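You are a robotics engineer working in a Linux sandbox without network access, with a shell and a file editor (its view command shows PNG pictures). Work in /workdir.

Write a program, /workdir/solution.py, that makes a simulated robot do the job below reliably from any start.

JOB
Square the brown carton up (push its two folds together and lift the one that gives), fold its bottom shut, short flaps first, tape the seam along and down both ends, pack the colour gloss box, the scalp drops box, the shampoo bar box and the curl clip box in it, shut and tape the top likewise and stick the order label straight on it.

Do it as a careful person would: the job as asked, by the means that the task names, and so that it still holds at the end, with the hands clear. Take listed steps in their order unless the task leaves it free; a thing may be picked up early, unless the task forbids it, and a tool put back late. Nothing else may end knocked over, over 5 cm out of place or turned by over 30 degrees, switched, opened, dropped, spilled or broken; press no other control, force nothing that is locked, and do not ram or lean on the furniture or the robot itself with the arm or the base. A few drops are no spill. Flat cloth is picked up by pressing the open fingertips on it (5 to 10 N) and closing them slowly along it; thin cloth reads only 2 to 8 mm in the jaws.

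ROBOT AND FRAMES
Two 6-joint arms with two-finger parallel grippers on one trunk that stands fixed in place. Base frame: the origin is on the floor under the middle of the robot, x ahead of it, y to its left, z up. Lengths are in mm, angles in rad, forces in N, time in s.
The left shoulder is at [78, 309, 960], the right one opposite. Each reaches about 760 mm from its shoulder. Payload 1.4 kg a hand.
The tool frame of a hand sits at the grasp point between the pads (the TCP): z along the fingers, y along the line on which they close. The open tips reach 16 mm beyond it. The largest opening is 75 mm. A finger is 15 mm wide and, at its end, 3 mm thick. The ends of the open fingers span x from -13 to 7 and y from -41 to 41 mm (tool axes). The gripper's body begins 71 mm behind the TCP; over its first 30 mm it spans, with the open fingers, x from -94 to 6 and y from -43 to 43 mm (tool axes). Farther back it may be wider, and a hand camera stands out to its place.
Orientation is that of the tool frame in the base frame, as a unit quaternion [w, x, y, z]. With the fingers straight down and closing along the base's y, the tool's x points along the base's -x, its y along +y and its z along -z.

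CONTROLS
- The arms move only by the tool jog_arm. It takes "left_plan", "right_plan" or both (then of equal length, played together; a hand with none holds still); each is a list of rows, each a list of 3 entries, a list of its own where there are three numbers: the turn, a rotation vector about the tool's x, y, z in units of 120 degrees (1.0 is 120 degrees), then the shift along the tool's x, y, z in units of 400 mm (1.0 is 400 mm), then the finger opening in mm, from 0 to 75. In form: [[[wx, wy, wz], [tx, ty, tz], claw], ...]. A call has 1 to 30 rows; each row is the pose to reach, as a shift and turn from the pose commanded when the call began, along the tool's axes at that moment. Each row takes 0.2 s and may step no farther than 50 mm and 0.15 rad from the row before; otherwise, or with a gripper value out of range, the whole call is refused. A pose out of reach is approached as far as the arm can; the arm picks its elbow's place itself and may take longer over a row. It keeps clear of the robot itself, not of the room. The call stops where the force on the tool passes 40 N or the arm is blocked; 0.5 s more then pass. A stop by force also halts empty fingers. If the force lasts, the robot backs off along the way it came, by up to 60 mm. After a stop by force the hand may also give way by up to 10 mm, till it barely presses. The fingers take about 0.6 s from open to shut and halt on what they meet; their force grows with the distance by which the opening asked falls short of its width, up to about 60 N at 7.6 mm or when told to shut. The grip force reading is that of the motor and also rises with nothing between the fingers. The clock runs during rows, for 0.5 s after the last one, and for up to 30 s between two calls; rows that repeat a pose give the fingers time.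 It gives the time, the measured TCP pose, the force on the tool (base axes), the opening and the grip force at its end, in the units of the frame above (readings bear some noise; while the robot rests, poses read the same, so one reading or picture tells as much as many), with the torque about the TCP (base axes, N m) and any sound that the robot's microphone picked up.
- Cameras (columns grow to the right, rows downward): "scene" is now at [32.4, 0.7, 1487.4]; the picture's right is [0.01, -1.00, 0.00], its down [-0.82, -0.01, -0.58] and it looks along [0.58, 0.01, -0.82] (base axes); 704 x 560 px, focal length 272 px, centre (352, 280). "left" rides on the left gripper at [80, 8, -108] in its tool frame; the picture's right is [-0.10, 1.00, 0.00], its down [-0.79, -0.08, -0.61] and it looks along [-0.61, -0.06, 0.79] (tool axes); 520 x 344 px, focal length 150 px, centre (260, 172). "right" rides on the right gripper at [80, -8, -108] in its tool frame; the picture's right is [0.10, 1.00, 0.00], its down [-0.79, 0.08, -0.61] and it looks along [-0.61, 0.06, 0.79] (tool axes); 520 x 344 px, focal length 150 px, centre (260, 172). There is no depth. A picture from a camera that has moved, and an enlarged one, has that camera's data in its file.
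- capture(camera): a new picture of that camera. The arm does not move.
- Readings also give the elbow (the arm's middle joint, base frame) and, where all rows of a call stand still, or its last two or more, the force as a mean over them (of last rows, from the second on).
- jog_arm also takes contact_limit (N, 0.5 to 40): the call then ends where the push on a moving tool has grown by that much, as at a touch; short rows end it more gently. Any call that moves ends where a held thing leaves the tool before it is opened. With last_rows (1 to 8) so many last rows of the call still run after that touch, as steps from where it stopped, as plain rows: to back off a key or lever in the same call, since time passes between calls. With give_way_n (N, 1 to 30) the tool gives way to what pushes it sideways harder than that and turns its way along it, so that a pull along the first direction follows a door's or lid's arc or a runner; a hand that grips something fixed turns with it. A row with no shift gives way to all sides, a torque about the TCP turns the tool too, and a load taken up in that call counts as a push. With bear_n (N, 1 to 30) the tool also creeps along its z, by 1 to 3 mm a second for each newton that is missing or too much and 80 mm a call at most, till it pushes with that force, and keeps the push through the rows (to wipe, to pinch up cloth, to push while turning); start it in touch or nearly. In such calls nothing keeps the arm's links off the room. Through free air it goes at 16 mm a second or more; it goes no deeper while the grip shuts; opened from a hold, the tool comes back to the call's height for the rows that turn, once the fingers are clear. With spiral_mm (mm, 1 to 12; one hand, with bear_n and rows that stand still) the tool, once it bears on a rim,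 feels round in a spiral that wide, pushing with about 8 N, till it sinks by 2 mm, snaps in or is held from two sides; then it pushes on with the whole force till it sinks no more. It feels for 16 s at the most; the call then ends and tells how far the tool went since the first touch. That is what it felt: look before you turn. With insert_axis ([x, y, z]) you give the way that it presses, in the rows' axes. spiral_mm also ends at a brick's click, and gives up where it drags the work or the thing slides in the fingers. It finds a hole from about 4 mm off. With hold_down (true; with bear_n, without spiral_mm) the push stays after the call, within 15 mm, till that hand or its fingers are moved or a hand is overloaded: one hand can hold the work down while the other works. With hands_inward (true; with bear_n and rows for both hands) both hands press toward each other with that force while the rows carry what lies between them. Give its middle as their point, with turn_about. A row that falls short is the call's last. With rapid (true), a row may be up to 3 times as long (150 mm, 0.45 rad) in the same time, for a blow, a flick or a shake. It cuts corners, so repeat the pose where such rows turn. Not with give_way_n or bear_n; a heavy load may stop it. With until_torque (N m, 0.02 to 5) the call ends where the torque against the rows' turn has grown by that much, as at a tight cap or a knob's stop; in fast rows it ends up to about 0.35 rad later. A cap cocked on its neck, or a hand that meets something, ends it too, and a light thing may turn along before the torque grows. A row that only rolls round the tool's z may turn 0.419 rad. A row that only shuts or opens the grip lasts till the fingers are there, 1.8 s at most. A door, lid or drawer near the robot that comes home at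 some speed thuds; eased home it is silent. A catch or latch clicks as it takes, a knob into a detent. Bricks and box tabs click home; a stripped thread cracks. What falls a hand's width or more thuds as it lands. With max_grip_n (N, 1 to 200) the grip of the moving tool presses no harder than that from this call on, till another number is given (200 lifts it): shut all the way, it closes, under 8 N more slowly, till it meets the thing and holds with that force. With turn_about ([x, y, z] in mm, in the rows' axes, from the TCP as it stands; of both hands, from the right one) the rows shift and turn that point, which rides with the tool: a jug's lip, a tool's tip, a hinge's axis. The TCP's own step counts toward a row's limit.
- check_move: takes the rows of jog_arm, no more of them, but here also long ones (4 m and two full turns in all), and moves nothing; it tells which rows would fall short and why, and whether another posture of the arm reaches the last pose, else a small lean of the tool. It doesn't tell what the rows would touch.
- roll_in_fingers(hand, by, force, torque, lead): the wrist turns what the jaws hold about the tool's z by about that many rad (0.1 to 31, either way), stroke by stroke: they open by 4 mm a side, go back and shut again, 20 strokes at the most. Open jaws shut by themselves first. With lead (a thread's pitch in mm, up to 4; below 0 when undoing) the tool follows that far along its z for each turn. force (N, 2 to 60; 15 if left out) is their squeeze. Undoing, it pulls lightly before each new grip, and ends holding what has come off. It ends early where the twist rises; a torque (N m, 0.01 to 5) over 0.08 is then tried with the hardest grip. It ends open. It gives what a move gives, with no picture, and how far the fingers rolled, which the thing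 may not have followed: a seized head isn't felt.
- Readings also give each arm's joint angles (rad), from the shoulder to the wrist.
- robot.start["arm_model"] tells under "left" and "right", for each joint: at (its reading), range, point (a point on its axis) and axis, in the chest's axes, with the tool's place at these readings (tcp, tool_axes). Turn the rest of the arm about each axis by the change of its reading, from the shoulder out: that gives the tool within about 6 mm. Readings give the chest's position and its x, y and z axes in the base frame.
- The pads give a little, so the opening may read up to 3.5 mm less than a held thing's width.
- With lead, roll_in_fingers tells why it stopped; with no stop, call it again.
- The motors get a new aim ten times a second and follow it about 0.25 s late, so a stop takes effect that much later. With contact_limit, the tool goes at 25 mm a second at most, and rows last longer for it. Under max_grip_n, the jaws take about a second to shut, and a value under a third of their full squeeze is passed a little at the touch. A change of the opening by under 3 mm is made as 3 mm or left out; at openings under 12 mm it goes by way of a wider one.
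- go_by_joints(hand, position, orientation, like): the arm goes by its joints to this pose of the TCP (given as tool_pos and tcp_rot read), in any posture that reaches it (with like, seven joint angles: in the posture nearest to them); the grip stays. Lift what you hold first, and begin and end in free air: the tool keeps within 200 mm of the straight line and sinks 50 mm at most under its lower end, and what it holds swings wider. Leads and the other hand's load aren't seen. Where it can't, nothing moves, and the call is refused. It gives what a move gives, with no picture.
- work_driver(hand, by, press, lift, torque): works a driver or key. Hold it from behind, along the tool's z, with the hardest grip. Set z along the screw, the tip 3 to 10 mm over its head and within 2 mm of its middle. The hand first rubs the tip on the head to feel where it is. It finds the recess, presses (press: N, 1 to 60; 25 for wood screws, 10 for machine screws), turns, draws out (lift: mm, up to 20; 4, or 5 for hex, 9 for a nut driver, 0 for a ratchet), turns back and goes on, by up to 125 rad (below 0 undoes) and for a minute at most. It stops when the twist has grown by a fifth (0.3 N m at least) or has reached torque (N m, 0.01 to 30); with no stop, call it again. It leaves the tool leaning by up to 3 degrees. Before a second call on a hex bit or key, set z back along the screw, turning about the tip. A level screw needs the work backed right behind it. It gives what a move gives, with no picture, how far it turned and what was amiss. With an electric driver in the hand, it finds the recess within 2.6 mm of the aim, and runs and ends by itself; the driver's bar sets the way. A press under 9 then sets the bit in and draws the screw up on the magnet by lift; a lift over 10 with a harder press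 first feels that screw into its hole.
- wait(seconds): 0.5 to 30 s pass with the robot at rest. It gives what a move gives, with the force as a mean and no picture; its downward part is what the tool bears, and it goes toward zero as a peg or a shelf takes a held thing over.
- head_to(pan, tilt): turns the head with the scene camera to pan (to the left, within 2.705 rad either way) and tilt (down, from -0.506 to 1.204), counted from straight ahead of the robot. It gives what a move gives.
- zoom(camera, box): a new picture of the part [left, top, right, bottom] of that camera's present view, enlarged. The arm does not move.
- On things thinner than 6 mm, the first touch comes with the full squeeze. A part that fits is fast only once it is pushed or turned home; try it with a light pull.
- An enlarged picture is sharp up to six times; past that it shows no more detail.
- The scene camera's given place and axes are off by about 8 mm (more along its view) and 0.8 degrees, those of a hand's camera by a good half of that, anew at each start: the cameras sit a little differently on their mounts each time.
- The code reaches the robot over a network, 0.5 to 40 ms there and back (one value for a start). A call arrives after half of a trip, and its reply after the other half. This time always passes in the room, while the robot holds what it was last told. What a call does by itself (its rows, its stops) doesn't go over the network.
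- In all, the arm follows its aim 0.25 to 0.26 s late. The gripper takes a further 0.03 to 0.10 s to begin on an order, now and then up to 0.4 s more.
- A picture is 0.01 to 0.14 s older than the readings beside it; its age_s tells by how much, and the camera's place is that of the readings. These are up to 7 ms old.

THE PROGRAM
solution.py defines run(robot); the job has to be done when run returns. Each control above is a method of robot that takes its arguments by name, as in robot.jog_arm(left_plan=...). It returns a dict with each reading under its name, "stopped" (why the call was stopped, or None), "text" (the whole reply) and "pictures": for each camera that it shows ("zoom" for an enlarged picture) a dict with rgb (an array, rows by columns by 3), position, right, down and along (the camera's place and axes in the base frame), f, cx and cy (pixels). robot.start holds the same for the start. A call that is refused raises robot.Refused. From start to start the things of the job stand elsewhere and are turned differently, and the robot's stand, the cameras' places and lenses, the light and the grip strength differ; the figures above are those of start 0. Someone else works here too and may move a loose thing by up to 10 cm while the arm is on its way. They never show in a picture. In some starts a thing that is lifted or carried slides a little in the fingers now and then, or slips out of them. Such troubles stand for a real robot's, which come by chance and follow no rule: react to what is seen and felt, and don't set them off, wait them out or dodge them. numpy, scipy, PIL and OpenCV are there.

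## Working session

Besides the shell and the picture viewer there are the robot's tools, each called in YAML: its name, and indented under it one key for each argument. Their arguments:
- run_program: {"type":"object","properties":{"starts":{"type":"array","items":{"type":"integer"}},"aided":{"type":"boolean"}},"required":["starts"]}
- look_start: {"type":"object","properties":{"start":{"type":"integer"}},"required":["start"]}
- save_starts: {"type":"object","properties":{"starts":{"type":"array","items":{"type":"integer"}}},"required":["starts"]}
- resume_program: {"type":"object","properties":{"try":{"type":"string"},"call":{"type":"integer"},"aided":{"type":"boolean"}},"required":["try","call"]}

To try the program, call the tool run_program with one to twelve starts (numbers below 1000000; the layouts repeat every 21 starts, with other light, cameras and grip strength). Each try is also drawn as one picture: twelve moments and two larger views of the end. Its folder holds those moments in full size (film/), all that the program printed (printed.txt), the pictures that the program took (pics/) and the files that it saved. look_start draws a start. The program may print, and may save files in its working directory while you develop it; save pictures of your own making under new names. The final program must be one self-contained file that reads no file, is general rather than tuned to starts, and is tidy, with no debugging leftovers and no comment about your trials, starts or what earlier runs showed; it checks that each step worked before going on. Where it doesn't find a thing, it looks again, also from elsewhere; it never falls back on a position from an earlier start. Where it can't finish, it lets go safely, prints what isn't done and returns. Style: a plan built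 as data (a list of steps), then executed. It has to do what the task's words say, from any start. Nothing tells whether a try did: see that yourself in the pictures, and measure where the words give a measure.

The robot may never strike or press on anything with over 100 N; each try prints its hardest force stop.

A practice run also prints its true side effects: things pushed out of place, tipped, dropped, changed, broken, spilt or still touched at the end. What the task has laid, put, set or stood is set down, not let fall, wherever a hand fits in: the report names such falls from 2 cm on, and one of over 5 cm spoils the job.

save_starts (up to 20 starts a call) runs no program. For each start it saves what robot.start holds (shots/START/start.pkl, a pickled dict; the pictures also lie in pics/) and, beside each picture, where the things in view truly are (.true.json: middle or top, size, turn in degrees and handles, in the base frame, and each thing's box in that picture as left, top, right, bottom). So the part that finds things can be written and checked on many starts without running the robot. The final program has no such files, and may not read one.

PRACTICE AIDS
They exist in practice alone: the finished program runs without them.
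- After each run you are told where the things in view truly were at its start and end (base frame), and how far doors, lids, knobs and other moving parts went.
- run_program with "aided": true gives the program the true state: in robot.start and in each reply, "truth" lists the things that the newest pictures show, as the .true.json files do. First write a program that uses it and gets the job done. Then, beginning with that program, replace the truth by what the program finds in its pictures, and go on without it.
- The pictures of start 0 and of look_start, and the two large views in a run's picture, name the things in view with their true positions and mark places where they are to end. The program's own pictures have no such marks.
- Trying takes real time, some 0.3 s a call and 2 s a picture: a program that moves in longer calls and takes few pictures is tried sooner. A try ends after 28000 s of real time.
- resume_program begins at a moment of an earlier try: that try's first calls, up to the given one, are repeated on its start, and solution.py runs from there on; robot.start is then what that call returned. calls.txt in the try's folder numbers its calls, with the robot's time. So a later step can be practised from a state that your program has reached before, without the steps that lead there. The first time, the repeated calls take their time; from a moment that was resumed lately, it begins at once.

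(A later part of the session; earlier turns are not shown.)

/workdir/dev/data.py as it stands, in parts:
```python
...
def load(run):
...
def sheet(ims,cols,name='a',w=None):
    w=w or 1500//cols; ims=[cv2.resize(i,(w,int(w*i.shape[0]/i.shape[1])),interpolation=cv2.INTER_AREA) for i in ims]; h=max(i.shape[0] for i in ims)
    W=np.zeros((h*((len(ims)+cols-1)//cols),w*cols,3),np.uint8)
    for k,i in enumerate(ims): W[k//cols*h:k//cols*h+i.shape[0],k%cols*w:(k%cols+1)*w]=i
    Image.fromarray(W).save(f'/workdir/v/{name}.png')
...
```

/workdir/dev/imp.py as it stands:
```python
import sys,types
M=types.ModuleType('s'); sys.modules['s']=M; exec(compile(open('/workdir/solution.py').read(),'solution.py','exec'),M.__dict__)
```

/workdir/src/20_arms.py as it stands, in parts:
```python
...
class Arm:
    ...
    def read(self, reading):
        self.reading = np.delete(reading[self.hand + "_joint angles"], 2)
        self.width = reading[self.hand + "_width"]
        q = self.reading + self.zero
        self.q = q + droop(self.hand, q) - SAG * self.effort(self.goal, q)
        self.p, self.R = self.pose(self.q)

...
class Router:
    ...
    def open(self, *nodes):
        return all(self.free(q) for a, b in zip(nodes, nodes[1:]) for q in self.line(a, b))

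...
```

```bash
cd /workdir && cat src/70_carton.py src/72_flaps.py src/74_tape.py
```

```text
# ---------------------------------------------------------------- squaring and turning the carton

class Squaring:
    """The hands' places for squaring a flat carton: the left one pins the ledge by which the lower layer's flap
    stands out, and so holds the left fold, while the right one pushes the right fold toward it and lifts it."""

    def __init__(self, flat):
        self.along = along = unit(level(flat.along))
        self.away = away = np.cross(along, EZ)
        left_fold, self.hinge = (level(crease) + TABLE * EZ for crease in flat.creases()[:2])
        self.ledge = left_fold - 115 * along - (HEIGHT / 2 + FLAP) * away
        self.pin = frame(0.75 * away - 0.4 * along - EZ, y=away)
        self.slant = frame(0.3 * away + 0.7 * along - 0.7 * EZ, x=-away)

    def pinning(self, depth, height, force=ZERO):
        return tip_at(self.ledge + depth * self.away + height * EZ, self.pin, force=force)

    def pushing(self, angle, radius, tilt=None, push=0.0, height=0.0):
        R = self.slant if tilt is None else frame(sin(tilt) * self.along - cos(tilt) * EZ, x=-self.away)
        point = self.hinge + radius * (sin(angle) * EZ - cos(angle) * self.along) + height * EZ
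        return tip_at(point, R, force=push * (self.along + EZ / 3))


def clear_the_way(job):
    """Slide the flat carton to where it can be squared and bent past square without touching anything."""
    flat, around = job.carton, job.solids("carton")
    loose = job.solids("carton", "table")

    def score(shift, high):
        there = flat.put(flat.centre[:2] + shift[:2], rot(EZ, shift[2] - azimuth(flat.along)) @ flat.axes)
        plan, cost = Squaring(there), norm(shift[:2]) / 400 + abs(shift[2] - azimuth(flat.along)) / 200
        ease = min(1.0, (plan.ledge[0] - job.edge) / 15)
        checks = (lambda: job.body.ease("right", [(plan.pushing(0, 166, 25), around), (plan.pushing(21, 141, 45), around), (plan.pushing(137, 110), around)]),
                  lambda: job.body.ease("left", [(plan.pinning(-8, 4), around)]),
                  lambda: min(clearance(there.sheared(angle).solids(), loose) for angle in (2, 135)) / 8)
        for check in checks:
            if ease - cost > high:
                ease = min(ease, check())
        return ease - cost

    shifts = sorted(product(range(-60, 101, 10), range(-90, 91, 10), range(75, 111, 5)), key=lambda s: norm(s[:2]))
    shift, ease = best_of(shifts, score)
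    log('spot', shift, round(ease, 2))
    goal = flat.put(flat.centre[:2] + shift[:2], rot(EZ, shift[2] - azimuth(flat.along)) @ flat.axes)
    if norm(shift[:2]) > 0 or abs(shift[2] - azimuth(flat.along)) > 3:
        slide(job, goal, {"left": (115, 5, -15), "right": (-115, 5, -15)})


def slide(job, goal, spots):
    """Drag the carton over the table with a fingertip on each of two spots, given in its own axes."""
    body, start = job.body, job.carton
    twist = wrap(azimuth(goal.along) - azimuth(start.along))
    course = {h: [start.centre + f * (goal.centre - start.centre) + rot(EZ, f * twist) @ start.axes @ spot for f in np.linspace(0, 1, 5)]
              for h, spot in spots.items()}
    among = job.solids(), job.solids("carton")
    R = job.aim_both(lambda h, axes: [(tip_at(course[h][k], axes), among[k]) for k in (0, -1)], downward(36))
    job.travel(**{h: tip_at(points[0] + 35 * EZ, R[h]) for h, points in course.items()})
    body.move(**{h: tip_at(points[0] + 8 * EZ, R[h]) for h, points in course.items()}, exact=1)
    body.move(**{h: tip_at(points[0], R[h], force=-6 * EZ) for h, points in course.items()}, hold=1, tag='press')
    body.move(**{h: [tip_at(b, R[h], force=2.5 * unit(b - a + 1e-6) - 6 * EZ) for a, b in zip(points, points[1:])] for h, points in course.items()},
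              step=6, hold=1, tag='slid')
    body.move(**{h: [tip_at(points[-1], R[h]), tip_at(points[-1] + 40 * EZ, R[h])] for h, points in course.items()})
    job.carton = goal
    log('goal', goal.centre); see(job, 'slid')


def square_up(job):
    body, flat = job.body, job.carton
    plan = Squaring(flat)
    job.travel(left=plan.pinning(-12, 35), right=plan.pushing(0, 166, 25, height=35))
    body.move(plan.pinning(-8, 10), plan.pushing(0, 166, 25, height=10), exact=1)
    body.move(plan.pinning(-8, 0, -2 * EZ), plan.pushing(0, 166, 25, height=-6), hold=2, tag='table')
    table = body.left.tip[2] - TABLE
    for depth in (-8, 1, 5, 8):
        body.move(plan.pinning(depth, table + 6), exact=3)
    body.move(plan.pinning(8, table + 3, 2 * plan.away - 12 * EZ), hold=2, tag='press')
    peek(job, body.left.tip, 70, 'left')
    body.move(right=plan.pushing(0, 142, 25, 2, height=-6), step=4, hold=2, tag='touch')
    body.move(right=[plan.pushing(angle, 141, tilt, 3) for angle, tilt in ((6, 25), (13, 32), (21, 45))], step=3, turn=2, hold=1, tag='lift')
    see(job, 'lifted')
    body.move(right=[plan.pushing(angle, radius, push=push) for angle, radius, push in ((30, 135, 3), (42, 125, 3), (60, 120, 1), (80, 120, 1), (100, 120, 1))],
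              step=8, turn=3)
    body.move(right=[plan.pushing(120, 112), plan.pushing(137, 110)], step=8, hold=2, tag='over')
    see(job, 'over')
    peek(job, body.left.tip, 70, 'left')
    body.wait(6)
    body.move(right=[plan.pushing(angle, 110) for angle in (120, 100, 80, 60)], step=12)
    body.move([plan.pinning(8, 15), plan.pinning(-35, 30)], plan.pushing(60, 150), step=15)
    job.carton = flat.sheared(85)
    see(job, 'rest')


def on_flap(flap, hold, grip):
    """The jaws on a flap: so far along it, slanted so much in its plane, and with the camera to this side."""
    shift, slant, side = hold
    along, normal, out = flap.axes.T
    return Way(flap.at(shift, 0, 10), frame(sin(slant) * along - cos(slant) * out, y=side * normal), grip, ZERO, ZERO)


def stand_up(job, xy, yaw):
    """Take the lying carton by the upper of its near flaps and turn it up, to stand at this place."""
    body, start = job.body, job.carton
    end = TOP if start.axes[0, 2] < 0 else BOTTOM
    key = ("back" if start.axes[2, 1] > 0 else "front", end)
    axis = unit(np.cross(EZ, -end * start.axes[:, 2]))
    twist = wrap(yaw - azimuth(axis))

    def station(turned, share, lift):
        there = start.put(start.centre[:2] + share * (xy - start.centre[:2]), rot(EZ, share * twist) @ rot(axis, turned) @ start.axes)
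        return replace(there, centre=there.centre + lift * EZ)

    course = [station(0, 0, 0), station(12, 0.1, 10), station(30, 0.4, 14), station(55, 0.8, 14), station(78, 1, 12), station(90, 1, -3)]
    among = [(c.flap(*key), job.solids("carton") + [s for s in c.solids() if norm(s.centre - c.flap(*key).centre) > 1]) for c in course]

    def ease(choice, high):
        hand, *hold = choice
        stations = [(on_flap(flap, hold, 50 if k in (0, 5) else 4), solids) for k, (flap, solids) in enumerate(among)]
        cost = abs(hold[0]) / 500 + abs(hold[1]) / 500
        return min(body.ease(hand, stations, high + cost), 1) - cost

    (hand, *hold), comfort = best_of(product(SIDE, (0, -25, 25, -50, 50), range(-60, 61, 5), (1, -1)), ease)
    log('hold', hand, hold, round(comfort, 2))
    take = on_flap(course[0].flap(*key), hold, 50)
    job.travel(**{hand: take.moved(-70 * take.R[:, 2])})
    body.move(**{hand: take}, step=15, exact=1)
    body.move(**{hand: Way(grip=0.0)}, hold=9, max_grip_n=25, tag='clamped')
    body.move(**{hand: [on_flap(c.flap(*key), hold, 0.0) for c in course[1:-1]]}, step=14, turn=5, tag='led')
    body.move(**{hand: on_flap(course[-1].flap(*key), hold, 0.0)}, step=8, turn=4, exact=1, tag='set')
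    body.move(**{hand: Way(grip=50.0)}, hold=2, max_grip_n=200)
    free = body.arms[hand].goal
    body.move(**{hand: free.moved(-55 * free.R[:, 2])}, step=20)
    job.carton = station(90, 1, 0)
    see(job, 'free')


def pinch_spots(carton, axis, point):
    """Spots on the two walls across this axis of the carton, in line with this point, for the hand on either side:
    each one's place and the way into its wall, in the carton's axes."""
    side, out = np.sign(carton.axes[1, axis]), np.eye(3)[axis]
    place = (point - carton.centre) @ carton.axes * (1 - out)
    return {h: (place + side * SIDE[h] * ((LENGTH, WIDTH)[axis] / 2 + BOARD) * out, -side * SIDE[h] * out) for h in SIDE}


def lead(job, course, spots, force, weighs=None):
    """Lead the carton through these poses with a fingertip on each of two spots, each also weighing on it so much."""
    body, around = job.body, job.solids("carton")
    weighs = weighs or [0.0] * len(course)

    def touch(hand, R, k, push):
        place, way = spots[hand]
        tip = touching(course[k].centre + course[k].axes @ place, course[k].axes @ way, R, push)
        return replace(tip, force=tip.force - weighs[k] * EZ) if push > 0 else tip

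    last = len(course) - 1
    marks = [(0, -25), (last, -25)] + [(k, 0) for k in {0, last // 3, 2 * last // 3, last}]
    among = [around + course[k].solids() for k, _ in marks]
    options = {h: [R for R in downward(72) if min(R[:, 2] @ c.axes @ spots[h][1] for c in course) > 0.25] for h in SIDE}
    R = job.aim_both(lambda h, axes: [(touch(h, axes, *mark), solids) for mark, solids in zip(marks, among)], options)

    def both(stations, push):
        return {h: [touch(h, R[h], k, push) for k in stations] for h in SIDE}

    job.travel(**{h: touch(h, R[h], 0, -25) for h in SIDE})
    body.move(**both([0], -7), exact=2, tag='near')
    body.move(**both([0], force), step=4, hold=1, tag='pinch')
    for k in range(1, len(course), 3):
        body.move(**both(range(k, min(k + 3, last + 1)), force), step=10, hold=1)
        job.carton = course[min(k + 2, last)]
        log('   want', job.carton.centre, round(azimuth(job.carton.along), 1), np.degrees(np.arccos(job.carton.axes[2, 2])).round()); see(job, 'led', 500, keep=False)
    body.move(**both([last], 0), step=4)
    body.move(**both([last], -25), step=8)
    job.carton = course[-1]
    see(job, 'free', 500)


def shove(job, xy, twist, axis=0):
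    """Slide the standing carton to this place and turn it by so much."""
    start = job.carton
    course = [start.put(start.centre[:2] + f * (xy - start.centre[:2]), rot(EZ, f * twist) @ start.axes)
              for f in np.linspace(0, 1, 3 + int(abs(twist) / 12))]
    lead(job, course, pinch_spots(start, axis, start.centre + 22 * EZ), 4)


def spin(job, xy, yaw):
    """Turn the carton end for end, a stroke at a time, each by the pair of walls that face the hands."""
    goal = azimuth(-seam_way(job.carton)) + wrap(yaw - azimuth(seam_way(job.carton)), 180)
    side = np.sign(job.carton.along[1])
    for _ in range(5):
        left = (goal - azimuth(side * job.carton.along) + 90) % 360 - 90
        if abs(left) < 8:
            return
        lines = [(azimuth(job.carton.axes[:, axis]) - 32) % 180 + 32 for axis in (0, 1)]
        axis = int(np.argmin(lines))
        shove(job, xy, min(left, 137 - lines[axis]), axis)


def tip_over(job, reach):
    """Tip the carton away from the robot onto its next face, no part of it going farther out than reach."""
    start = job.carton
    axis = seam_way(start)
    away = np.cross(axis, EZ)

    def extent(carton):
        spread = np.vstack([solid.corners() for solid in carton.solids()])
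        return (spread @ away).max(), spread[spread[:, 2] < TABLE + 1.5] @ away

    far = extent(start)[0]
    course = []
    for angle in (0, 6, 14, 24, 34, 45, 57, 70, 82, 90):
        there = start.put(start.centre[:2], rot(axis, angle) @ start.axes)
        out, feet = extent(there)
        shift = min(far - (feet.max() if angle < 90 else feet.min()), far + reach - out)
        course.append(replace(there, centre=there.centre + shift * away))
    corner = max(start.wall("left").corners(), key=lambda point: point @ (away + EZ))
    lead(job, course, pinch_spots(start, 0, corner - 16 * (away + EZ)), 5, [0, 1.5, 1.5, 1.5, 1, 0.5, 0.5, 0.5, 0.5, 0.5])
def pressing(carton, name, end, angle, R, push):
    """The fingertips near the edge of a flap's outer face at this angle; a push under 0 is a gap of so many mm."""
    point = carton.on_flap(name, end, angle, 63, 3 + max(-push, 0))
    normal = unit(point - carton.on_flap(name, end, angle, 63, 100))
    return tip_at(point, R, force=max(push, 0) * np.clip(angle / 25, 0, 1) * normal)


def fold_pair(job, names, end, angle, force):
    """Fold two facing flaps at once, one with each hand, so that their pushes balance."""
    body, carton = job.body, job.carton
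    names = dict(zip(SIDE, sorted(names, key=lambda name: -carton.wall(name).centre[1])))
    among = {a: job.solids("carton") + carton.folded(names.values(), end, a).solids() for a in (0, 45, 90, angle)}
    R = job.aim_both(lambda h, axes: [(pressing(carton, names[h], end, a, axes, 0 if a else -22), solids) for a, solids in among.items()], downward(60))

    def both(angles, push):
        return {h: [pressing(carton, names[h], end, a, R[h], push) for a in angles] for h in names}

    job.travel(exact=1, **{h: pressing(carton, names[h], end, 0, R[h], -22) for h in names})
    body.move(**both([0], -9), exact=2, tag='near')
    for angles in ((0, 10, 20, 30), (45, 60), np.linspace(60, angle, 6)[1:]):
        body.move(**both(angles, force), step=6, hold=1, tag='fold')
        see(job, f'folding {angles}', 420, keep=False)
    body.wait(6)
    body.move(**both(np.linspace(angle, 0.45 * angle, 6), 0), step=10)
    body.move(**both([0.4 * angle], -10), step=10, tag='back')
    see(job, 'back', 420)


def on_seam(carton, along, above=0.0, aside=0.0):
    """A point on the shut end of the carton, so far from its middle toward the robot's left and away from it."""
    d = seam_way(carton)
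    return carton.centre + along * d + aside * np.cross(d, EZ) + ((HEIGHT + BOARD) / 2 + above) * EZ


def seam_way(carton):
    return unit(level(carton.along)) * np.sign(carton.along[1])


def hold_shut(job, end, force):
    body, carton = job.body, job.carton
    shut = carton.folded(WALLS, end, 90)
    among = job.solids("carton") + shut.solids()
    R = job.aim("left", lambda axes: [(tip_at(on_seam(carton, 65, above), axes, 44), among) for above in (0, 60)], astride(np.cross(seam_way(carton), EZ)))
    job.travel(exact=1, left=tip_at(on_seam(carton, 65, 62), R, 50))
    body.move(left=[tip_at(on_seam(carton, 65, 38), R, 50), tip_at(on_seam(carton, 65, 15), R, 44, -0.7 * force * EZ), tip_at(on_seam(carton, 65, 1), R, 40, -force * EZ)],
              step=6, hold=2, tag='shut')
    job.carton = shut
    see(job, 'held', 420)
# ---------------------------------------------------------------- taping

def on_handle(gun, twist, grip):
    u, w, n = (rot(EZ, twist) @ gun.axes).T
    return Way(gun.at(*HANDLE), frame(sin(20) * u - cos(20) * n, y=-w), grip, ZERO, ZERO)


def take_gun(job):
    body, arm = job.body, job.body.right
    twist = max(range(0, 16, 3), key=lambda t: min(arm.margin(on_handle(job.gun, t, OPEN)), 0.15) - t / 1000)
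    take = on_handle(job.gun, twist, OPEN)
    log('twist', twist, arm.margin(take))
    job.travel(right=take.moved(70 * EZ))
    body.move(right=take, step=15, exact=2, tag='down')
    body.move(right=Way(grip=0.0), hold=3, tag='shut')
    axes = rot(EZ, azimuth(-arm.R[:, 1]) - 90)
    grasped = job.gun.at(*HANDLE)
    grasped = grasped + axes[:, 1] * (axes[:, 1] @ (arm.p - grasped))
    job.gun = Solid(grasped - axes @ HANDLE, axes, GUN_SIZE)
    job.held = held = Solid(arm.R.T @ (job.gun.centre - arm.p), arm.R.T @ job.gun.axes, GUN_SIZE)
    job.grasp = held.centre
    arm.load = Load(GUN_WEIGHT, held.at(*GUN_MASS_CENTRE), np.array([(*held.at(*s[:3]), s[3]) for s in GUN_SPHERES]))
    body.move(right=arm.goal.moved(90 * EZ), step=12, hold=1, tag='lifted')
    peek(job, arm.p + 60 * arm.R[:, 0], 400, 'right')


def rolling(job, end, s, h, pitch, force=ZERO):
    """The gun with its roller so far along the seam and above it, and its handle so steeply ahead."""
    d = seam_way(job.carton)
    u, w = -cos(pitch) * d - sin(pitch) * EZ, cos(pitch) * EZ - sin(pitch) * d
    R = np.column_stack([u, w, np.cross(u, w)]) @ job.held.axes.T
    lever = R @ job.held.at(*ROLLER)
    return Way(on_seam(job.carton, s, h) - lever, R, 0.0, force, np.cross(lever, force) / 1000)


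def put_gun(job):
    body, arm = job.body, job.body.right
    R = job.gun.axes @ job.held.axes.T
    down = Way(job.gun.centre - R @ job.grasp, R, 0.0, ZERO, ZERO)
    job.travel(right=down.moved(60 * EZ))
    body.move(right=down.moved(10 * EZ), step=12, exact=1, tag='low')
    arm.load, job.held = Load(), None
    body.move(right=down, step=4, hold=2, tag='set')
    body.move(right=replace(down, grip=OPEN), hold=2)
    body.move(right=replace(down.moved(70 * EZ), grip=OPEN), step=15)
    see_gun(job)


def let_go(job):
    held = job.body.left.goal
    job.body.move(left=[held.moved(ZERO, ZERO), held.moved(45 * EZ, ZERO)], step=15)
    job.travel(left=Way(vec(320, 330, 1000), DOWN, OPEN))


def tape(job, end, upto):
    body, d = job.body, seam_way(job.carton)
    half = LENGTH / 2 + BOARD
    job.travel(right=rolling(job, end, -half - 45, -58, 88))
    see_held(job)
    body.move(right=rolling(job, end, -half - 22, -58, 88), step=10, exact=2, tag='near')
    body.move(right=rolling(job, end, -half - 12, -58, 88, 4 * d), step=4, hold=1, tag='press')
    body.move(right=rolling(job, end, -half - 12, -2, 88, 4 * d + 1.5 * EZ), step=6, tag='up')
    body.move(right=[rolling(job, end, -half - 12, 10, 88), rolling(job, end, -half - 8, 22, 88), rolling(job, end, -half + 4, 22, 88)], step=5, exact=1, tag='round')
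    body.move(right=rolling(job, end, -half + 4, 12, 88, -6 * EZ), step=5, hold=1, tag='down')
    body.move(right=rolling(job, end, -35, 12, 80, 1.5 * d - 6 * EZ), step=8, hold=1, tag='along')
    if body.right.miss()[0] > 20:
        raise Failed("the tape gun is caught")
    let_go(job)
    body.move(right=rolling(job, end, upto, 12, 65, 1.5 * d - 6 * EZ), step=8, hold=1, tag='along')
    body.move(right=[rolling(job, end, upto, 12, 65), rolling(job, end, upto, 50, 65)], step=8)
    see(job, 'taped', 420)
```

```bash
cd /workdir && cat src/76_pack.py dev/harness.py dev/mk.sh dev/data.py dev/x19.py
```

```text
# ---------------------------------------------------------------- packing

# Two stacks toward the left end leave room to bend the right flap well past shut: along the seam, aside, and on what.
SLOTS = {"colour gloss box": (28, 27, None), "scalp drops box": (28, -27, None),
         "shampoo bar box": (36, 28, "colour gloss box"), "curl clip box": (10, -29, "scalp drops box")}


def slot(carton, name):
    along, aside, under = SLOTS[name]
    x, y, _ = on_seam(carton, along, 0, aside)
    return standing(x, y, TABLE + 2 * BOARD + 0.75 + (BOXES[under][2] if under else 0), azimuth(seam_way(carton)) - 90, BOXES[name])


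def on_box(box, hold, spare):
    """The jaws across a box: so far along it, leaning so much along it, with the camera to this side, and so much wider than it."""
    shift, lean, side = hold
    R = box.axes @ frame(rot(EX, lean) @ -EZ, y=side * EX)
    return tip_at(box.at(0, shift * box.size[1], box.size[2] / 2 - 17), R, min(box.size[0] + spare, OPEN))


def rise_from(job, box):
    """How far a box must rise to be clear of what is round it."""
    inside = norm(level(box.centre - job.carton.centre)) < WIDTH / 2
    return (job.carton.centre[2] + HEIGHT / 2 + FLAP + 14 - box.at(0, 0, -box.size[2] / 2)[2]) if inside else 55.0


def grip_ease(job, name, box, hand, hold, spare, enough=-np.inf):
    """How easily a hand takes or leaves the box at this place."""
    way, solids = on_box(box, hold, spare), job.solids(name)
    ease = job.body.ease(hand, [(way.moved(f * rise_from(job, box) * EZ), solids) for f in (0, 1, 0.3, 0.6)], enough)
    return ease if ease <= enough else min(ease, gaps(job.body.arms[hand].spheres_at(way)[:6], job.solids(name, "table")).min() / 4 + 0.6)


def best_carry(job, name, goals, hands=SIDE):
    """The hand, the hold and the goal with which the box is most easily carried to one of these goals."""
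    holds = product(hands, product((0, -0.15, 0.15, -0.3, 0.3), (0, -10, 10, -20, 20, -32, 32, -45, 45), (1, -1)))
    picks = sorted(((grip_ease(job, name, job.things[name], *hold, 24, 0.0), hold) for hold in holds), key=lambda pair: -pair[0])

    def score(option, high):
        (pick, (hand, hold)), (cost, goal) = option
        cost += abs(hold[0]) / 5
        ease = min(pick, 1.0)
        return ease - cost if ease - cost <= high else min(ease, grip_ease(job, name, goal, hand, hold, 10, high + cost)) - cost

    ((_, (hand, hold)), (_, goal)), ease = best_of(product(picks, goals), score)
    log('carry', name, hand, hold, goal.centre, round(goal.yaw), round(ease, 2))
    return ease, hand, hold, goal


def carry(job, name, hand, hold, goal):
    body, arm, box = job.body, job.body.arms[hand], job.things[name]
    take = on_box(box, hold, 24)
    job.travel(**{hand: take.moved(55 * EZ)})
    body.move(**{hand: take.moved(24 * EZ)}, step=15, exact=1)
    body.move(**{hand: take}, step=10, exact=1, tag='down')
    body.move(**{hand: Way(grip=0.0)}, hold=8, max_grip_n=14, tag='shut')
    if abs(arm.width - box.size[0]) > 5:
        raise Failed(f"the {name} is not in the fingers")
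    wrap_up = [(*(take.R.T @ (box.at(0, f * box.size[1], 0) - take.p)), box.size[0] * 0.62) for f in (-0.35, 0, 0.35)]
    arm.load = Load(0.6, ZERO, np.array(wrap_up))
    del job.things[name]
    body.move(**{hand: arm.goal.moved(55 * EZ)}, step=15, tag='lift')
    put = replace(on_box(goal, hold, 0), grip=0.0)
    rise = rise_from(job, goal)
    job.travel(exact=1, **{hand: put.moved(rise * EZ)})
    for f in (0.6, 0.3):
        body.move(**{hand: put.moved(f * rise * EZ)}, step=12, exact=1, tag='lower')
    peek(job, goal.centre, 400)
    body.move(**{hand: put.moved(5 * EZ)}, step=10, exact=2, tag='low')
    arm.load = Load()
    body.move(**{hand: put.moved(ZERO, -1.5 * EZ)}, step=3, hold=1, tag='set')
    free = on_box(goal, hold, 10)
    body.move(**{hand: free}, hold=2, max_grip_n=200)
    body.move(**{hand: free.moved(25 * EZ)}, step=8, exact=1, tag='free')
    body.move(**{hand: free.moved((rise - 10) * EZ)}, step=15, tag='out')
    job.things[name] = goal


def poses_in(box, leans=(0,)):
    """The box either way round, and tipped a little to either side, each with its cost."""
    return [(abs(lean) / 200, replace(box, axes=box.axes @ rot(EY, lean) @ rot(EZ, turn), centre=box.centre + abs(sin(lean)) * box.size[0] / 2 * EZ))
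            for lean in leans for turn in (0, 180)]


def pack(job, name):
    goals = poses_in(slot(job.carton, name), (0, -5, 5, -10, 10))
    ease, *how = best_carry(job, name, goals)
    if ease < 0.15:
        spots = [standing(x, y, TABLE, yaw, BOXES[name]) for x, y, yaw in product(range(320, 520, 30), range(0, 120, 30), range(0, 180, 30))]
        spots = [spot for spot in spots if clearance([spot], job.solids(name, "table")) > 25]

        def onward(spot, high):
            job.things[name] = spot
            return best_carry(job, name, goals, ["right"])[0]

        box = job.things[name]
        spot, _ = best_of(sorted(spots, key=lambda s: norm(s.centre[:2] - vec(400, 40)))[:10], onward)
        job.things[name] = box
        carry(job, name, *best_carry(job, name, poses_in(spot), ["left"])[1:])
        job.travel(left=Way(vec(320, 330, 1000), DOWN, OPEN))
        see_box(job, name)
        ease, *how = best_carry(job, name, goals)
    carry(job, name, *how)
    job.travel(right=Way(vec(300, -480, 1000), rot(EZ, -30) @ DOWN, OPEN))
    see(job, 'packed', 420)
    see_box(job, name)

# ================================================================ development harness
import pickle, base64, time, traceback, json
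np.set_printoptions(precision=1, suppress=True, linewidth=200)


def log(*a):
    with open('out.txt', 'a') as f: print(*a, file=f)


class Proxy:
    def __init__(self, robot, n=0):
        self.r, self.n, self.start, self.Refused = robot, n, robot.start, robot.Refused
        self.truth = robot.start.get('truth'); self.read = {k: list(map(float, np.atleast_1d(v))) for k, v in robot.start.items() if k.startswith(('left_', 'right_'))}
    def __getattr__(self, name):
        f = getattr(self.r, name)
        def call(**k):
            self.n += 1
            out = f(**k)
            if 'left_tool_pos' in out: self.read = {k: list(map(float, np.atleast_1d(v))) for k, v in out.items() if k.startswith(('left_', 'right_'))}
            if name in ('capture', 'zoom'):
                self.truth = out.get('truth')
                with open('truth.jsonl', 'a') as g: g.write(json.dumps(dict(n=self.n, call=name, args=k, read=self.read, truth=self.truth)) + '\n')
            if out.get('stopped'): log('  STOP', self.n, out['stopped'])
            return out
        return call
    def __reduce__(self): return (dict, ())


_move = Body.move
def move(self, left=None, right=None, tag='', **k):
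    for h, ws in (('left', left), ('right', right)):
        if ws is not None:
            last = self.arms[h].goal; m = 9
            for w in ws if isinstance(ws, list) else [ws]:
                last = w.after(last); m = min(m, self.arms[h].margin(last))
            if m < 0.04: log('  !! reach', tag, h, round(m, 2))
    ok = _move(self, left, right, **k)
    if tag:
        for h, ws in (('left', left), ('right', right)):
            a = self.arms[h]
            if ws is not None: log(f"  {tag} #{self.robot.n} t={self.last['t']} {h[0]} tip={a.tip} e={a.p - a.goal.p} re={np.degrees(rotvec(a.R @ a.goal.R.T))} w={a.width}")
    for h, ws in (('left', left), ('right', right)):
        a = self.arms[h]
        if ws is not None and not a.goal.force.any() and a.miss()[0] > (4.5 if k.get('exact') else 22):
            log(f"  ?? {tag} #{self.robot.n} {h[0]} e={a.p - a.goal.p} p={a.p} q={a.q.round(2).tolist()} dq={np.degrees(a.solve(a.goal) - a.q)} cmd={np.degrees(a.command - a.reading)} apart={apart(*[b.spheres(b.q, b.goal.grip) for b in self.arms.values()]):.0f} trunk={gaps(a.spheres(a.q, a.goal.grip), TRUNK).min():.0f}")
    return ok
Body.move = move


_nodes = Router.nodes
def nodes(self):
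    out = _nodes(self)
    if out is None: log('  no route', self.arm.hand, [(int(g.argmin()), round(float(g.min()))) for _, g in self.ends], len(self.retreats(self.start)), len(self.retreats(self.end)), self.start.round(2).tolist(), self.end.round(2).tolist())
    return out
Router.nodes = nodes


def project(pic, X):
    d = np.asarray(X, float) - pic["position"]
    z = d @ pic["along"]
    return np.stack([pic["cx"] + pic["f"] * (d @ pic["right"]) / z, pic["cy"] + pic["f"] * (d @ pic["down"]) / z], -1)


def peek(job, X, size, cam='scene'):
    """zoom picture round X"""
    robot = job.body.robot
    if cam != 'scene' or getattr(job, '_scene', None) is None:
        base = robot.capture(camera=cam)['pictures'][cam]
        base = dict(base, shape=base['rgb'].shape, rgb=None)
        if cam == 'scene': job._scene = base
    else: base = job._scene
    u, v = project(base, X); H, W = base['shape'][:2]
    w = min(W, size * base['f'] / ((np.array(X) - base['position']) @ base['along'])); h = w * H / W
    u = np.clip(u, w / 2, W - w / 2); v = np.clip(v, h / 2, H - h / 2)
    return robot.zoom(camera=cam, box=[int(u - w / 2), int(v - h / 2), int(u + w / 2), int(v + h / 2)])['pictures']['zoom']


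def true_carton(truth, prior):
    T = {t['name'].replace('brown carton', '').strip(): t for t in truth if t['name'].startswith('brown carton')}
    c = replace(prior, flaps=dict(prior.flaps))
    for w in ('right', 'left', 'back'):
        if w + ' wall' in T: c.angle = T[w + ' wall']['now'] if w != 'back' else 180 - T['back wall']['now']
    for (w, e) in c.flaps:
        k = f"{w} {'top' if e > 0 else 'bottom'} flap"
        if k in T: c.flaps[w, e] = T[k]['now']
    def at(x): return replace(c, centre=c.centre + x[:3], axes=Rotation.from_rotvec(x[3:] / 100).as_matrix() @ c.axes)
    def res(x):
        m = at(x); r = [x * 0.01]
        for w in WALLS:
            k = '' if w == 'front' else w + ' wall'
            if k in T: r.append(m.wall(w).centre - T[k]['centre'])
            for e in (-1, 1):
                k = f"{w} {'top' if e > 0 else 'bottom'} flap"
                if k in T: r.append(m.hinge(w, e)[0] - T[k]['pivot'])
        return np.concatenate(r)
    s = optimize.least_squares(res, np.zeros(6))
    return at(s.x), float(np.abs(s.fun).max()), T


def see(job, tag='', size=620, keep=True):
    peek(job, job.carton.centre, size)
    c, err, T = true_carton(job.body.robot.truth, job.carton)
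    fl = ' '.join(f"{k.split()[0][0]}{k.split()[1][0]}={t['now']:.0f}" for k, t in sorted(T.items()) if 'flap' in k)
    up = c.axes[:, np.argmax(np.abs(c.axes[2]))]; up = up * np.sign(up[2])
    log(f"  SEE {tag} #{job.body.robot.n} c={c.centre} psi={azimuth(c.along):.1f} up={(up[:2]*57.3)} ang={c.angle:.1f} {fl} err={err:.1f}")
    if keep: job.carton = c
    return c


def see_gun(job, size=450):
    peek(job, job.gun.centre, size)
    t = [t for t in job.body.robot.truth if t['name'] == 'red tape gun'][0]
    log('  GUN', t)
    job.gun = Solid(vec(*t['centre']), rot(EZ, t['yaw']), GUN_SIZE)


def see_held(job):
    arm = job.body.right
    for cam in ('scene', 'right', 'left'):
        if cam == 'scene': peek(job, arm.p + arm.R @ job.held.centre, 450)
        else: job.body.robot.capture(camera=cam)
        t = [t for t in job.body.robot.truth if t['name'] == 'red tape gun']
        if t:
            c = arm.R.T @ (vec(*t[0]['centre']) - arm.p); log('  HELD', cam, job.held.centre, '->', c, t[0]['tilt'], t[0]['handles'])
            job.held = replace(job.held, centre=c); return
    log('  HELD not seen')


def true_survey(job):
    robot = job.body.robot
    for h, zero, shift in (('left', (0.69, 0.35, -0.49, -4.44, 1.61, -0.68), (-18, 1.5, 2.7)), ('right', (0.46, 0.35, -0.09, 2.05, 1.33, -0.91), (10, 1, 4.1))):
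        job.body.arms[h].__init__(h, job.body.last, np.radians(zero), vec(*shift))
    job.body.take(robot.head_to(pan=-0.3, tilt=0.95))
    job.body.travel(TRUNK + [standing(800, 0, 0, 0, (1100, 2000, 800))], left=Way(vec(300, 430, 960), DOWN, OPEN), right=Way(vec(200, -560, 960), rot(EZ, -45) @ DOWN, OPEN))
    truth = robot.capture(camera='scene')['truth']
    T = {t['name']: t for t in robot.start['truth'] + truth}
    log({k: (t.get('centre'), t.get('size'), t.get('yaw')) for k, t in T.items() if not k.startswith('brown carton ')})
    for k in list(BOXES) + ['label feeder', 'carton leaflet', 'red tape gun']:
        if k in T: job.things[k] = Solid(vec(*T[k]['centre']), rot(EZ, T[k]['yaw']), vec(*T[k]['size']))
    g = job.things.pop('red tape gun', Solid(vec(464, -536, 769), rot(EZ, 10), vec(307, 125, 58))); job.gun = g
    job.things.setdefault('carton leaflet', standing(769, -240, TABLE, -90, (420, 193, 265)))
    job.edge = 254; job.things['table'] = standing(job.edge + 400, 0, TABLE - 40, 0, (800, 2000, 40))
    a = heading(T['brown carton']['yaw'] + 180)
    prior = Carton(vec(*T['brown carton']['centre']) - 75 * a, np.column_stack([a, EZ, np.cross(a, EZ)]), 2.0)
    job.carton = true_carton(list(T.values()), prior)[0]


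def run(robot):
    g = globals()
    first = 0
    if g.get('STATE'):
        first, n, job = pickle.loads(base64.b64decode(STATE))
        job = thaw(job); job.body.robot = Proxy(robot, n)
        job.body.last = dict(job.body.last); vars(job).setdefault('held', None)
        job.things = {k: v for k, v in job.things.items() if not k.startswith('gun ')}
    else:
        job = Job(Proxy(robot))
    names = [s[0] for s in STEPS]
    if isinstance(first, str): first = names.index(first) + 1
    for name, step, *args in STEPS[first:]:
        t0 = time.process_time()
        try:
            step(job, *args)
        except Exception:
            log(traceback.format_exc()[-900:]); print('failed in', name); return
        log(f"== {name} done #{job.body.robot.n} t={job.body.last['t']} cpu={time.process_time() - t0:.1f}")
        job.body.last = {k: v for k, v in job.body.last.items() if k not in ('pictures', 'truth', 'arm_model')}
        with open(f'state_{name}.txt', 'w') as f:
            f.write(f"{job.body.robot.n} " + base64.b64encode(pickle.dumps((name, job.body.robot.n, freeze(job)))).decode())


def freeze(o):
    if isinstance(o, Proxy): return None
    if isinstance(o, Eyes): return ('__obj__', 'Eyes', freeze(dict(mounts=o.mounts, whole={k: replace(p, rgb=p.rgb.shape) for k, p in o.whole.items()})))
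    if isinstance(o, np.ndarray): return ('__array__', o.tolist(), o.shape, str(o.dtype))
    if isinstance(o, dict): return {k: freeze(v) for k, v in o.items()}
    if isinstance(o, list): return [freeze(v) for v in o]
    if isinstance(o, tuple): return tuple(freeze(v) for v in o)
    if isinstance(o, np.generic): return o.item()
    if type(o).__name__ in globals() and hasattr(o, '__dict__'): return ('__obj__', type(o).__name__, freeze(vars(o)))
    return o


def thaw(o):
    if isinstance(o, tuple) and o and isinstance(o[0], str) and o[0] == '__array__': return np.array(o[1], o[3]).reshape(o[2])
    if isinstance(o, tuple) and o and isinstance(o[0], str) and o[0] == '__obj__':
        x = object.__new__(globals()[o[1]]); x.__dict__.update(thaw(o[2]))
        if isinstance(x, Picture): x.rgb = np.zeros(x.rgb, np.uint8)
        if isinstance(x, Job) and hasattr(x, 'eyes'): x.eyes.body = x.body
        if isinstance(x, Body): x.left, x.right = x.arms['left'], x.arms['right']
        return x
    if isinstance(o, dict): return {k: thaw(v) for k, v in o.items()}
    if isinstance(o, list): return [thaw(v) for v in o]
    if isinstance(o, tuple): return tuple(thaw(v) for v in o)
    return o



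def gaze(job, hand, target, toward, distance=300, size=None, within=25, avoid=()):
    arm = job.body.arms[hand]; solids = job.solids()
    others = [job.body.arms[OTHER[hand]].spheres_at(w) for w in [job.body.arms[OTHER[hand]].goal, *avoid]]
    def way(R): return Way(target - distance * R[:, 2] - R @ vec(80, 8 * SIDE[hand], -108), R, arm.goal.grip, ZERO, ZERO)
    base = frame(toward, x=np.cross(toward, vec(.3, .2, .9)))
    opts = [base @ rot(heading(a), l) @ rot(EZ, r) for l in (0, within / 2, within) for a in range(0, 360, 45 if l else 360) for r in range(0, 360, 30)]
    def score(R, high):
        e = min(1, job.body.ease(hand, [(way(R), solids)], high))
        return (e if e <= high else min(e, *(apart(arm.spheres_at(way(R)), o) / 50 for o in others))) - (1 - R[:, 2] @ unit(toward))
    R, e = best_of(opts, score); log('gaze', round(e, 2), R[:, 2].round(2).tolist())
    job.travel(**{hand: way(R)})
    if size: peek(job, target, size, hand)


def see_box(job, name, size=300):
    peek(job, job.things[name].centre, size)
    t = [t for t in job.body.robot.truth if t['name'] == name]
    log('  BOX', job.things[name].centre, round(job.things[name].yaw), t)
    if t: job.things[name] = Solid(vec(*t[0]['centre']), rot(EZ, t[0]['yaw']), vec(*BOXES[name]))
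#!/bin/bash
# mk.sh experiment.py [run step] : solution.py = src/* + harness + experiment (+ the state after that step of that run)
cd /workdir
cat src/[1-8]*.py dev/harness.py $1 > solution.py
if [ -n "$2" ]; then d=$(ls -d runs/$2*); read n s < $d/state_$3.txt; echo "STATE='$s'" >> solution.py; echo "resume $(basename $d) call $n: $(grep "^$n " $d/calls.txt)"; fi
python3 -m py_compile solution.py; date
exec(open('/workdir/dev/imp.py').read())
from s import *
import json,glob,time,pickle,os,sys
from PIL import Image
def rundir(run): return glob.glob(f'/workdir/runs/{run}*')[0]
def load(run):
    d=rundir(run)
    rows=[json.loads(l) for l in open(d+'/truth.jsonl')]
    fs=sorted(glob.glob(d+'/pics/*.png'),key=lambda f:int(os.path.basename(f).split('_')[0])); fs=[f for f in fs if not os.path.basename(f).startswith('000')]
    out=[]; k=0
    for r in rows:
        want='zoom' if r['call']=='zoom' else r['args']['camera']
        while not fs[k].endswith(want+'.png'): k+=1
        f=fs[k]; k+=1
        j=json.load(open(f[:-4]+'.json')); j['rgb']=np.array(Image.open(f).convert('RGB'))
        out.append(dict(name=os.path.basename(f)[:-4],cam=r['args']['camera'],shot=j,read=r['read'],truth=r['truth'],n=r['n'],call=r['call']))
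    return out
class Still:
    def __init__(s,start): s.start=start
def start_of(run):
    d=rundir(run); P={}
    for c in ('scene','left','right'):
        j=json.load(open(f'{d}/pics/000_{c}.json')); j['rgb']=np.array(Image.open(f'{d}/pics/000_{c}.png').convert('RGB')); P[c]=j
    return P
def restore(run,step='cal'):
    import base64
    n,s=open(rundir(run)+f'/state_{step}.txt').read().split()
    return thaw(pickle.loads(base64.b64decode(s))[2])
def placed(job,d):
    job.body.take(scalars(d['read'])); return job.eyes.placed(Picture.given(d['cam'],d['shot']))
def draw(im,pic,solids,col=(255,0,0),k=1):
    for s in solids:
        c=s.corners()
        if pic.depth(c).min()<20: continue
        u=(pic.pixels(c)+.5)*k-.5
        for bit in (1,2,4):
            for i in range(8):
                if not i&bit: cv2.line(im,tuple((u[i]*16).astype(int).tolist()),tuple((u[i|bit]*16).astype(int).tolist()),col,1,cv2.LINE_AA,4)
    return im
def sheet(ims,cols,name='a',w=None):
    w=w or 1500//cols; ims=[cv2.resize(i,(w,int(w*i.shape[0]/i.shape[1])),interpolation=cv2.INTER_AREA) for i in ims]; h=max(i.shape[0] for i in ims)
    W=np.zeros((h*((len(ims)+cols-1)//cols),w*cols,3),np.uint8)
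    for k,i in enumerate(ims): W[k//cols*h:k//cols*h+i.shape[0],k%cols*w:(k%cols+1)*w]=i
    Image.fromarray(W).save(f'/workdir/v/{name}.png')
def scalars(r): return {k:(v[0] if len(v)==1 else v) for k,v in r.items()}
def true_things(job):
    T={t['name']:t for t in job.body.robot.start['truth']}
    for spot in ((720,-230,860),(560,100,770),(580,-600,760),(450,-230,750)):
        job.eyes.look('scene',vec(*spot),620); T.update({t['name']:t for t in job.body.robot.truth})
    json.dump(T,open('layout.json','w'))
    for k in list(BOXES) + ['label feeder', 'carton leaflet', 'red tape gun']:
        if k in T: job.things[k] = Solid(vec(*T[k]['centre']), rot(EZ, T[k]['yaw']), vec(*T[k]['size']))
        else: log('no truth',k)
    job.gun=job.things.pop('red tape gun',Solid(vec(560, -600, 769), rot(EZ, 10), vec(307, 125, 58)))
    job.things.setdefault('carton leaflet', standing(769, -240, TABLE, -90, (420, 193, 265)))
    a = heading(T['brown carton']['yaw'] + 180)
    prior = Carton(vec(*T['brown carton']['centre']) - 75 * a, np.column_stack([a, EZ, np.cross(a, EZ)]), 2.0)
    job.carton = true_carton(list(T.values()), prior)[0]
    for h,a in job.body.arms.items(): log(h,np.degrees(a.zero),a.shift)
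    job.eyes.look('scene',vec(*T['order label']['centre']),260)
def touches(job):
    body=job.body; wall=job.carton.wall('back')
    free=[p for p in (vec(x,y,TABLE) for x in range(440,560,10) for y in range(0,280,10)) if gaps(np.r_[p+10*EZ,0][None],job.solids()).min()>32]
    spots={'left':sorted(free,key=lambda p:norm(p[:2]-vec(440,200)))[0],'right':wall.at(0,-BOARD/2,0)}
    for h in SIDE:
        p=spots[h]; arm=body.arms[h]
        for lean in (0,35):
            opts=[R for R in downward(36) if abs(np.degrees(np.arccos(-R[2,2]))-lean)<13]
            R=max(opts,key=lambda R:min(1,body.ease(h,[(tip_at(p+3*EZ,R),job.solids('carton'))]))-norm(arm.solve(tip_at(p,R))-arm.q)/30)
            if body.ease(h,[(tip_at(p+3*EZ,R),job.solids('carton'))])<0.4: continue
            job.travel(**{h:tip_at(p+50*EZ,R)}); body.move(**{h:tip_at(p+22*EZ,R)})
            body.move(**{h:touching(p-10*EZ,-EZ,R,3)},step=4,hold=3)
            log('touch',h,body.robot.n,round(min((arm.tip+arm.R@vec(x,y,0))[2] for x in (4,-9) for y in (3,-3))-p[2],1),lean,p[2].round(1))
            job.eyes.look(h); body.move(**{h:tip_at(p+50*EZ,R)})
        job.travel(**{h:PARKED[h]})
STEPS=[('cal',find_own_errors),('truth',true_things),('touch',touches)]
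```

```bash
cd /workdir && cat dev/imp.py && ls runs | tail -20 && cat /tmp/sw.py 2>/dev/null | head -60; cat > /tmp/t1.py <<'E'
exec(open('/workdir/dev/data.py').read())
D=load('061_start5')
print([(i,d['name'],d['shot']['rgb'].shape) for i,d in enumerate(D)])
sheet([D[i]['shot']['rgb'] for i in (0,24,25,26,27,28)],3)
E
dev/mk.sh dev/x19.py; python3 /tmp/t1.py
```

```text
import sys,types
M=types.ModuleType('s'); sys.modules['s']=M; exec(compile(open('/workdir/solution.py').read(),'solution.py','exec'),M.__dict__)
057_start12
058_start12
059_start0
059_start2
059_start20
060_start0
060_start2
060_start20
061_start1
061_start10
061_start11
061_start12
061_start13
061_start3
061_start4
061_start5
061_start6
061_start7
061_start8
061_start9
exec(open('/workdir/dev/data.py').read())
def plan_view(picture, hidden, grid, z):
    pts=np.concatenate([grid,np.broadcast_to(z,grid.shape[:2])[...,None]],-1)
    uv=picture.pixels(pts).astype(np.float32)
    g=np.log(picture.rgb.astype(np.float32).sum(2)+30); g[hidden]=np.nan
    v=cv2.remap(g,uv,None,cv2.INTER_LINEAR,borderValue=np.nan)
    v[(picture.depth(pts)<20)|(np.linalg.norm(pts-picture.p,axis=-1)>(1500 if picture.camera=='scene' else 520))]=np.nan
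    return v
for run in ('060_start0','060_start2','060_start20'):
    D=load(run); job=restore(run,'cal'); P=[]
    for d in D[1:24]:
        p=placed(job,d); P.append((p,p.covered(job.body.spheres())))
    grid=np.stack(np.meshgrid(np.arange(260,780,2.),np.arange(-620,380,2.),indexing='ij'),-1)
    zs=np.arange(715,766,2.); t=time.time(); score=[]
    for z in zs:
        V=np.array([plan_view(p,h,grid,z) for p,h in P])
        V=np.array([cv2.blur(v,(3,3))-cv2.GaussianBlur(v,(17,17),5) if 0 else cv2.GaussianBlur(v,(3,3),1)-cv2.GaussianBlur(v,(17,17),5) for v in V])
        B=V.reshape(len(P),13,20,25,20).transpose(0,1,3,2,4).reshape(len(P),13,25,400)
        B=B-B.mean(-1,keepdims=True); B=B/np.linalg.norm(B,axis=-1,keepdims=True); ok=np.isfinite(B[...,0]); B=np.nan_to_num(B); n=ok.sum(0)
        score.append(np.where(n>=3,((B.sum(0)**2).sum(-1)-n)/np.maximum(n*(n-1),1),0))
    score=np.array(score); k=score.argmax(0); best=score.max(0)
    print(run,time.time()-t)
    for i in range(12,-1,-1): print(' '.join('%3d'%(zs[k[i,j]]-740) if best[i,j]>.5 and best[i,j]-score[:,i,j].min()>.25 and 0<k[i,j]<len(zs)-1 else '  .' for j in range(24,-1,-1)))
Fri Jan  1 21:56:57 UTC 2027
[(0, '006_scene', (560, 704, 3)), (1, '007_zoom', (560, 704, 3)), (2, '008_zoom', (560, 704, 3)), (3, '009_zoom', (560, 704, 3)), (4, '014_left', (344, 520, 3)), (5, '019_left', (344, 520, 3)), (6, '024_left', (344, 520, 3)), (7, '029_left', (344, 520, 3)), (8, '034_left', (344, 520, 3)), (9, '040_left', (344, 520, 3)), (10, '045_left', (344, 520, 3)), (11, '051_left', (344, 520, 3)), (12, '056_left', (344, 520, 3)), (13, '061_left', (344, 520, 3)), (14, '070_right', (344, 520, 3)), (15, '075_right', (344, 520, 3)), (16, '081_right', (344, 520, 3)), (17, '086_right', (344, 520, 3)), (18, '092_right',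 (344, 520, 3)), (19, '097_right', (344, 520, 3)), (20, '102_right', (344, 520, 3)), (21, '107_right', (344, 520, 3)), (22, '112_right', (344, 520, 3)), (23, '116_right', (344, 520, 3)), (24, '120_zoom', (560, 704, 3)), (25, '122_zoom', (560, 704, 3)), (26, '123_zoom', (560, 704, 3)), (27, '124_zoom', (560, 704, 3)), (28, '125_zoom', (560, 704, 3)), (29, '132_left', (344, 520, 3)), (30, '139_left', (344, 520, 3)), (31, '150_right', (344, 520, 3)), (32, '158_right', (344, 520, 3))]
```

View /workdir/v/a.png

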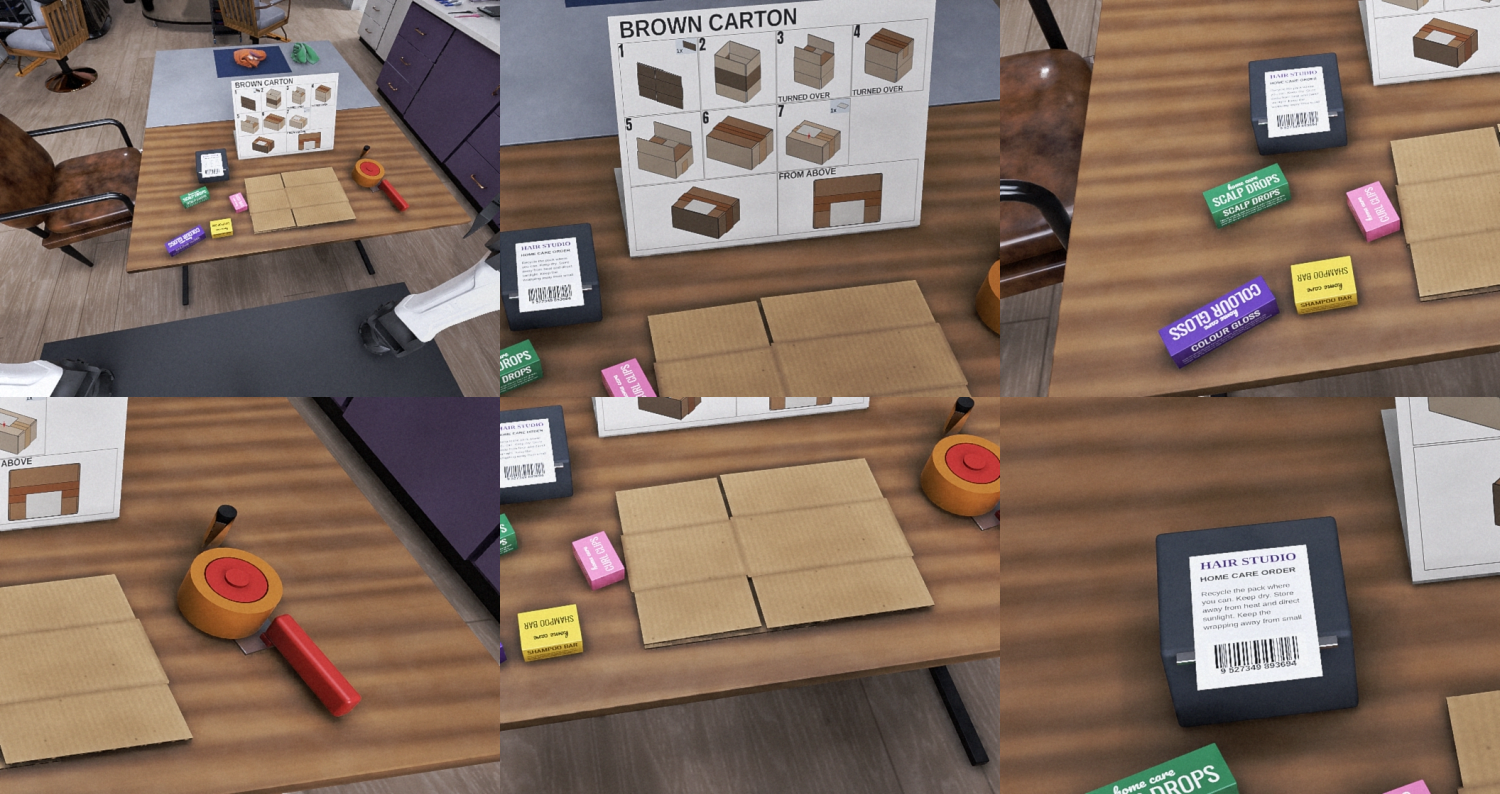

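```bash
cd /workdir && cat > /tmp/t1.py <<'E'
exec(open('/workdir/dev/data.py').read())
ims=[]
for k in range(20):
    im=np.array(Image.open(f'/workdir/shots/{k}/pics/000_scene.png').convert('RGB'))[60:440,90:660].copy()
    cv2.putText(im,str(k),(5,30),0,1,(255,255,0),2); ims.append(im)
sheet(ims,5,w=400)
E
ls shots/0 shots/0/pics; python3 /tmp/t1.py
```

```text
shots/0:
pics
start.pkl

shots/0/pics:
000_left.json
000_left.png
000_left.true.json
000_right.json
000_right.png
000_right.true.json
000_scene.json
000_scene.png
000_scene.true.json
```

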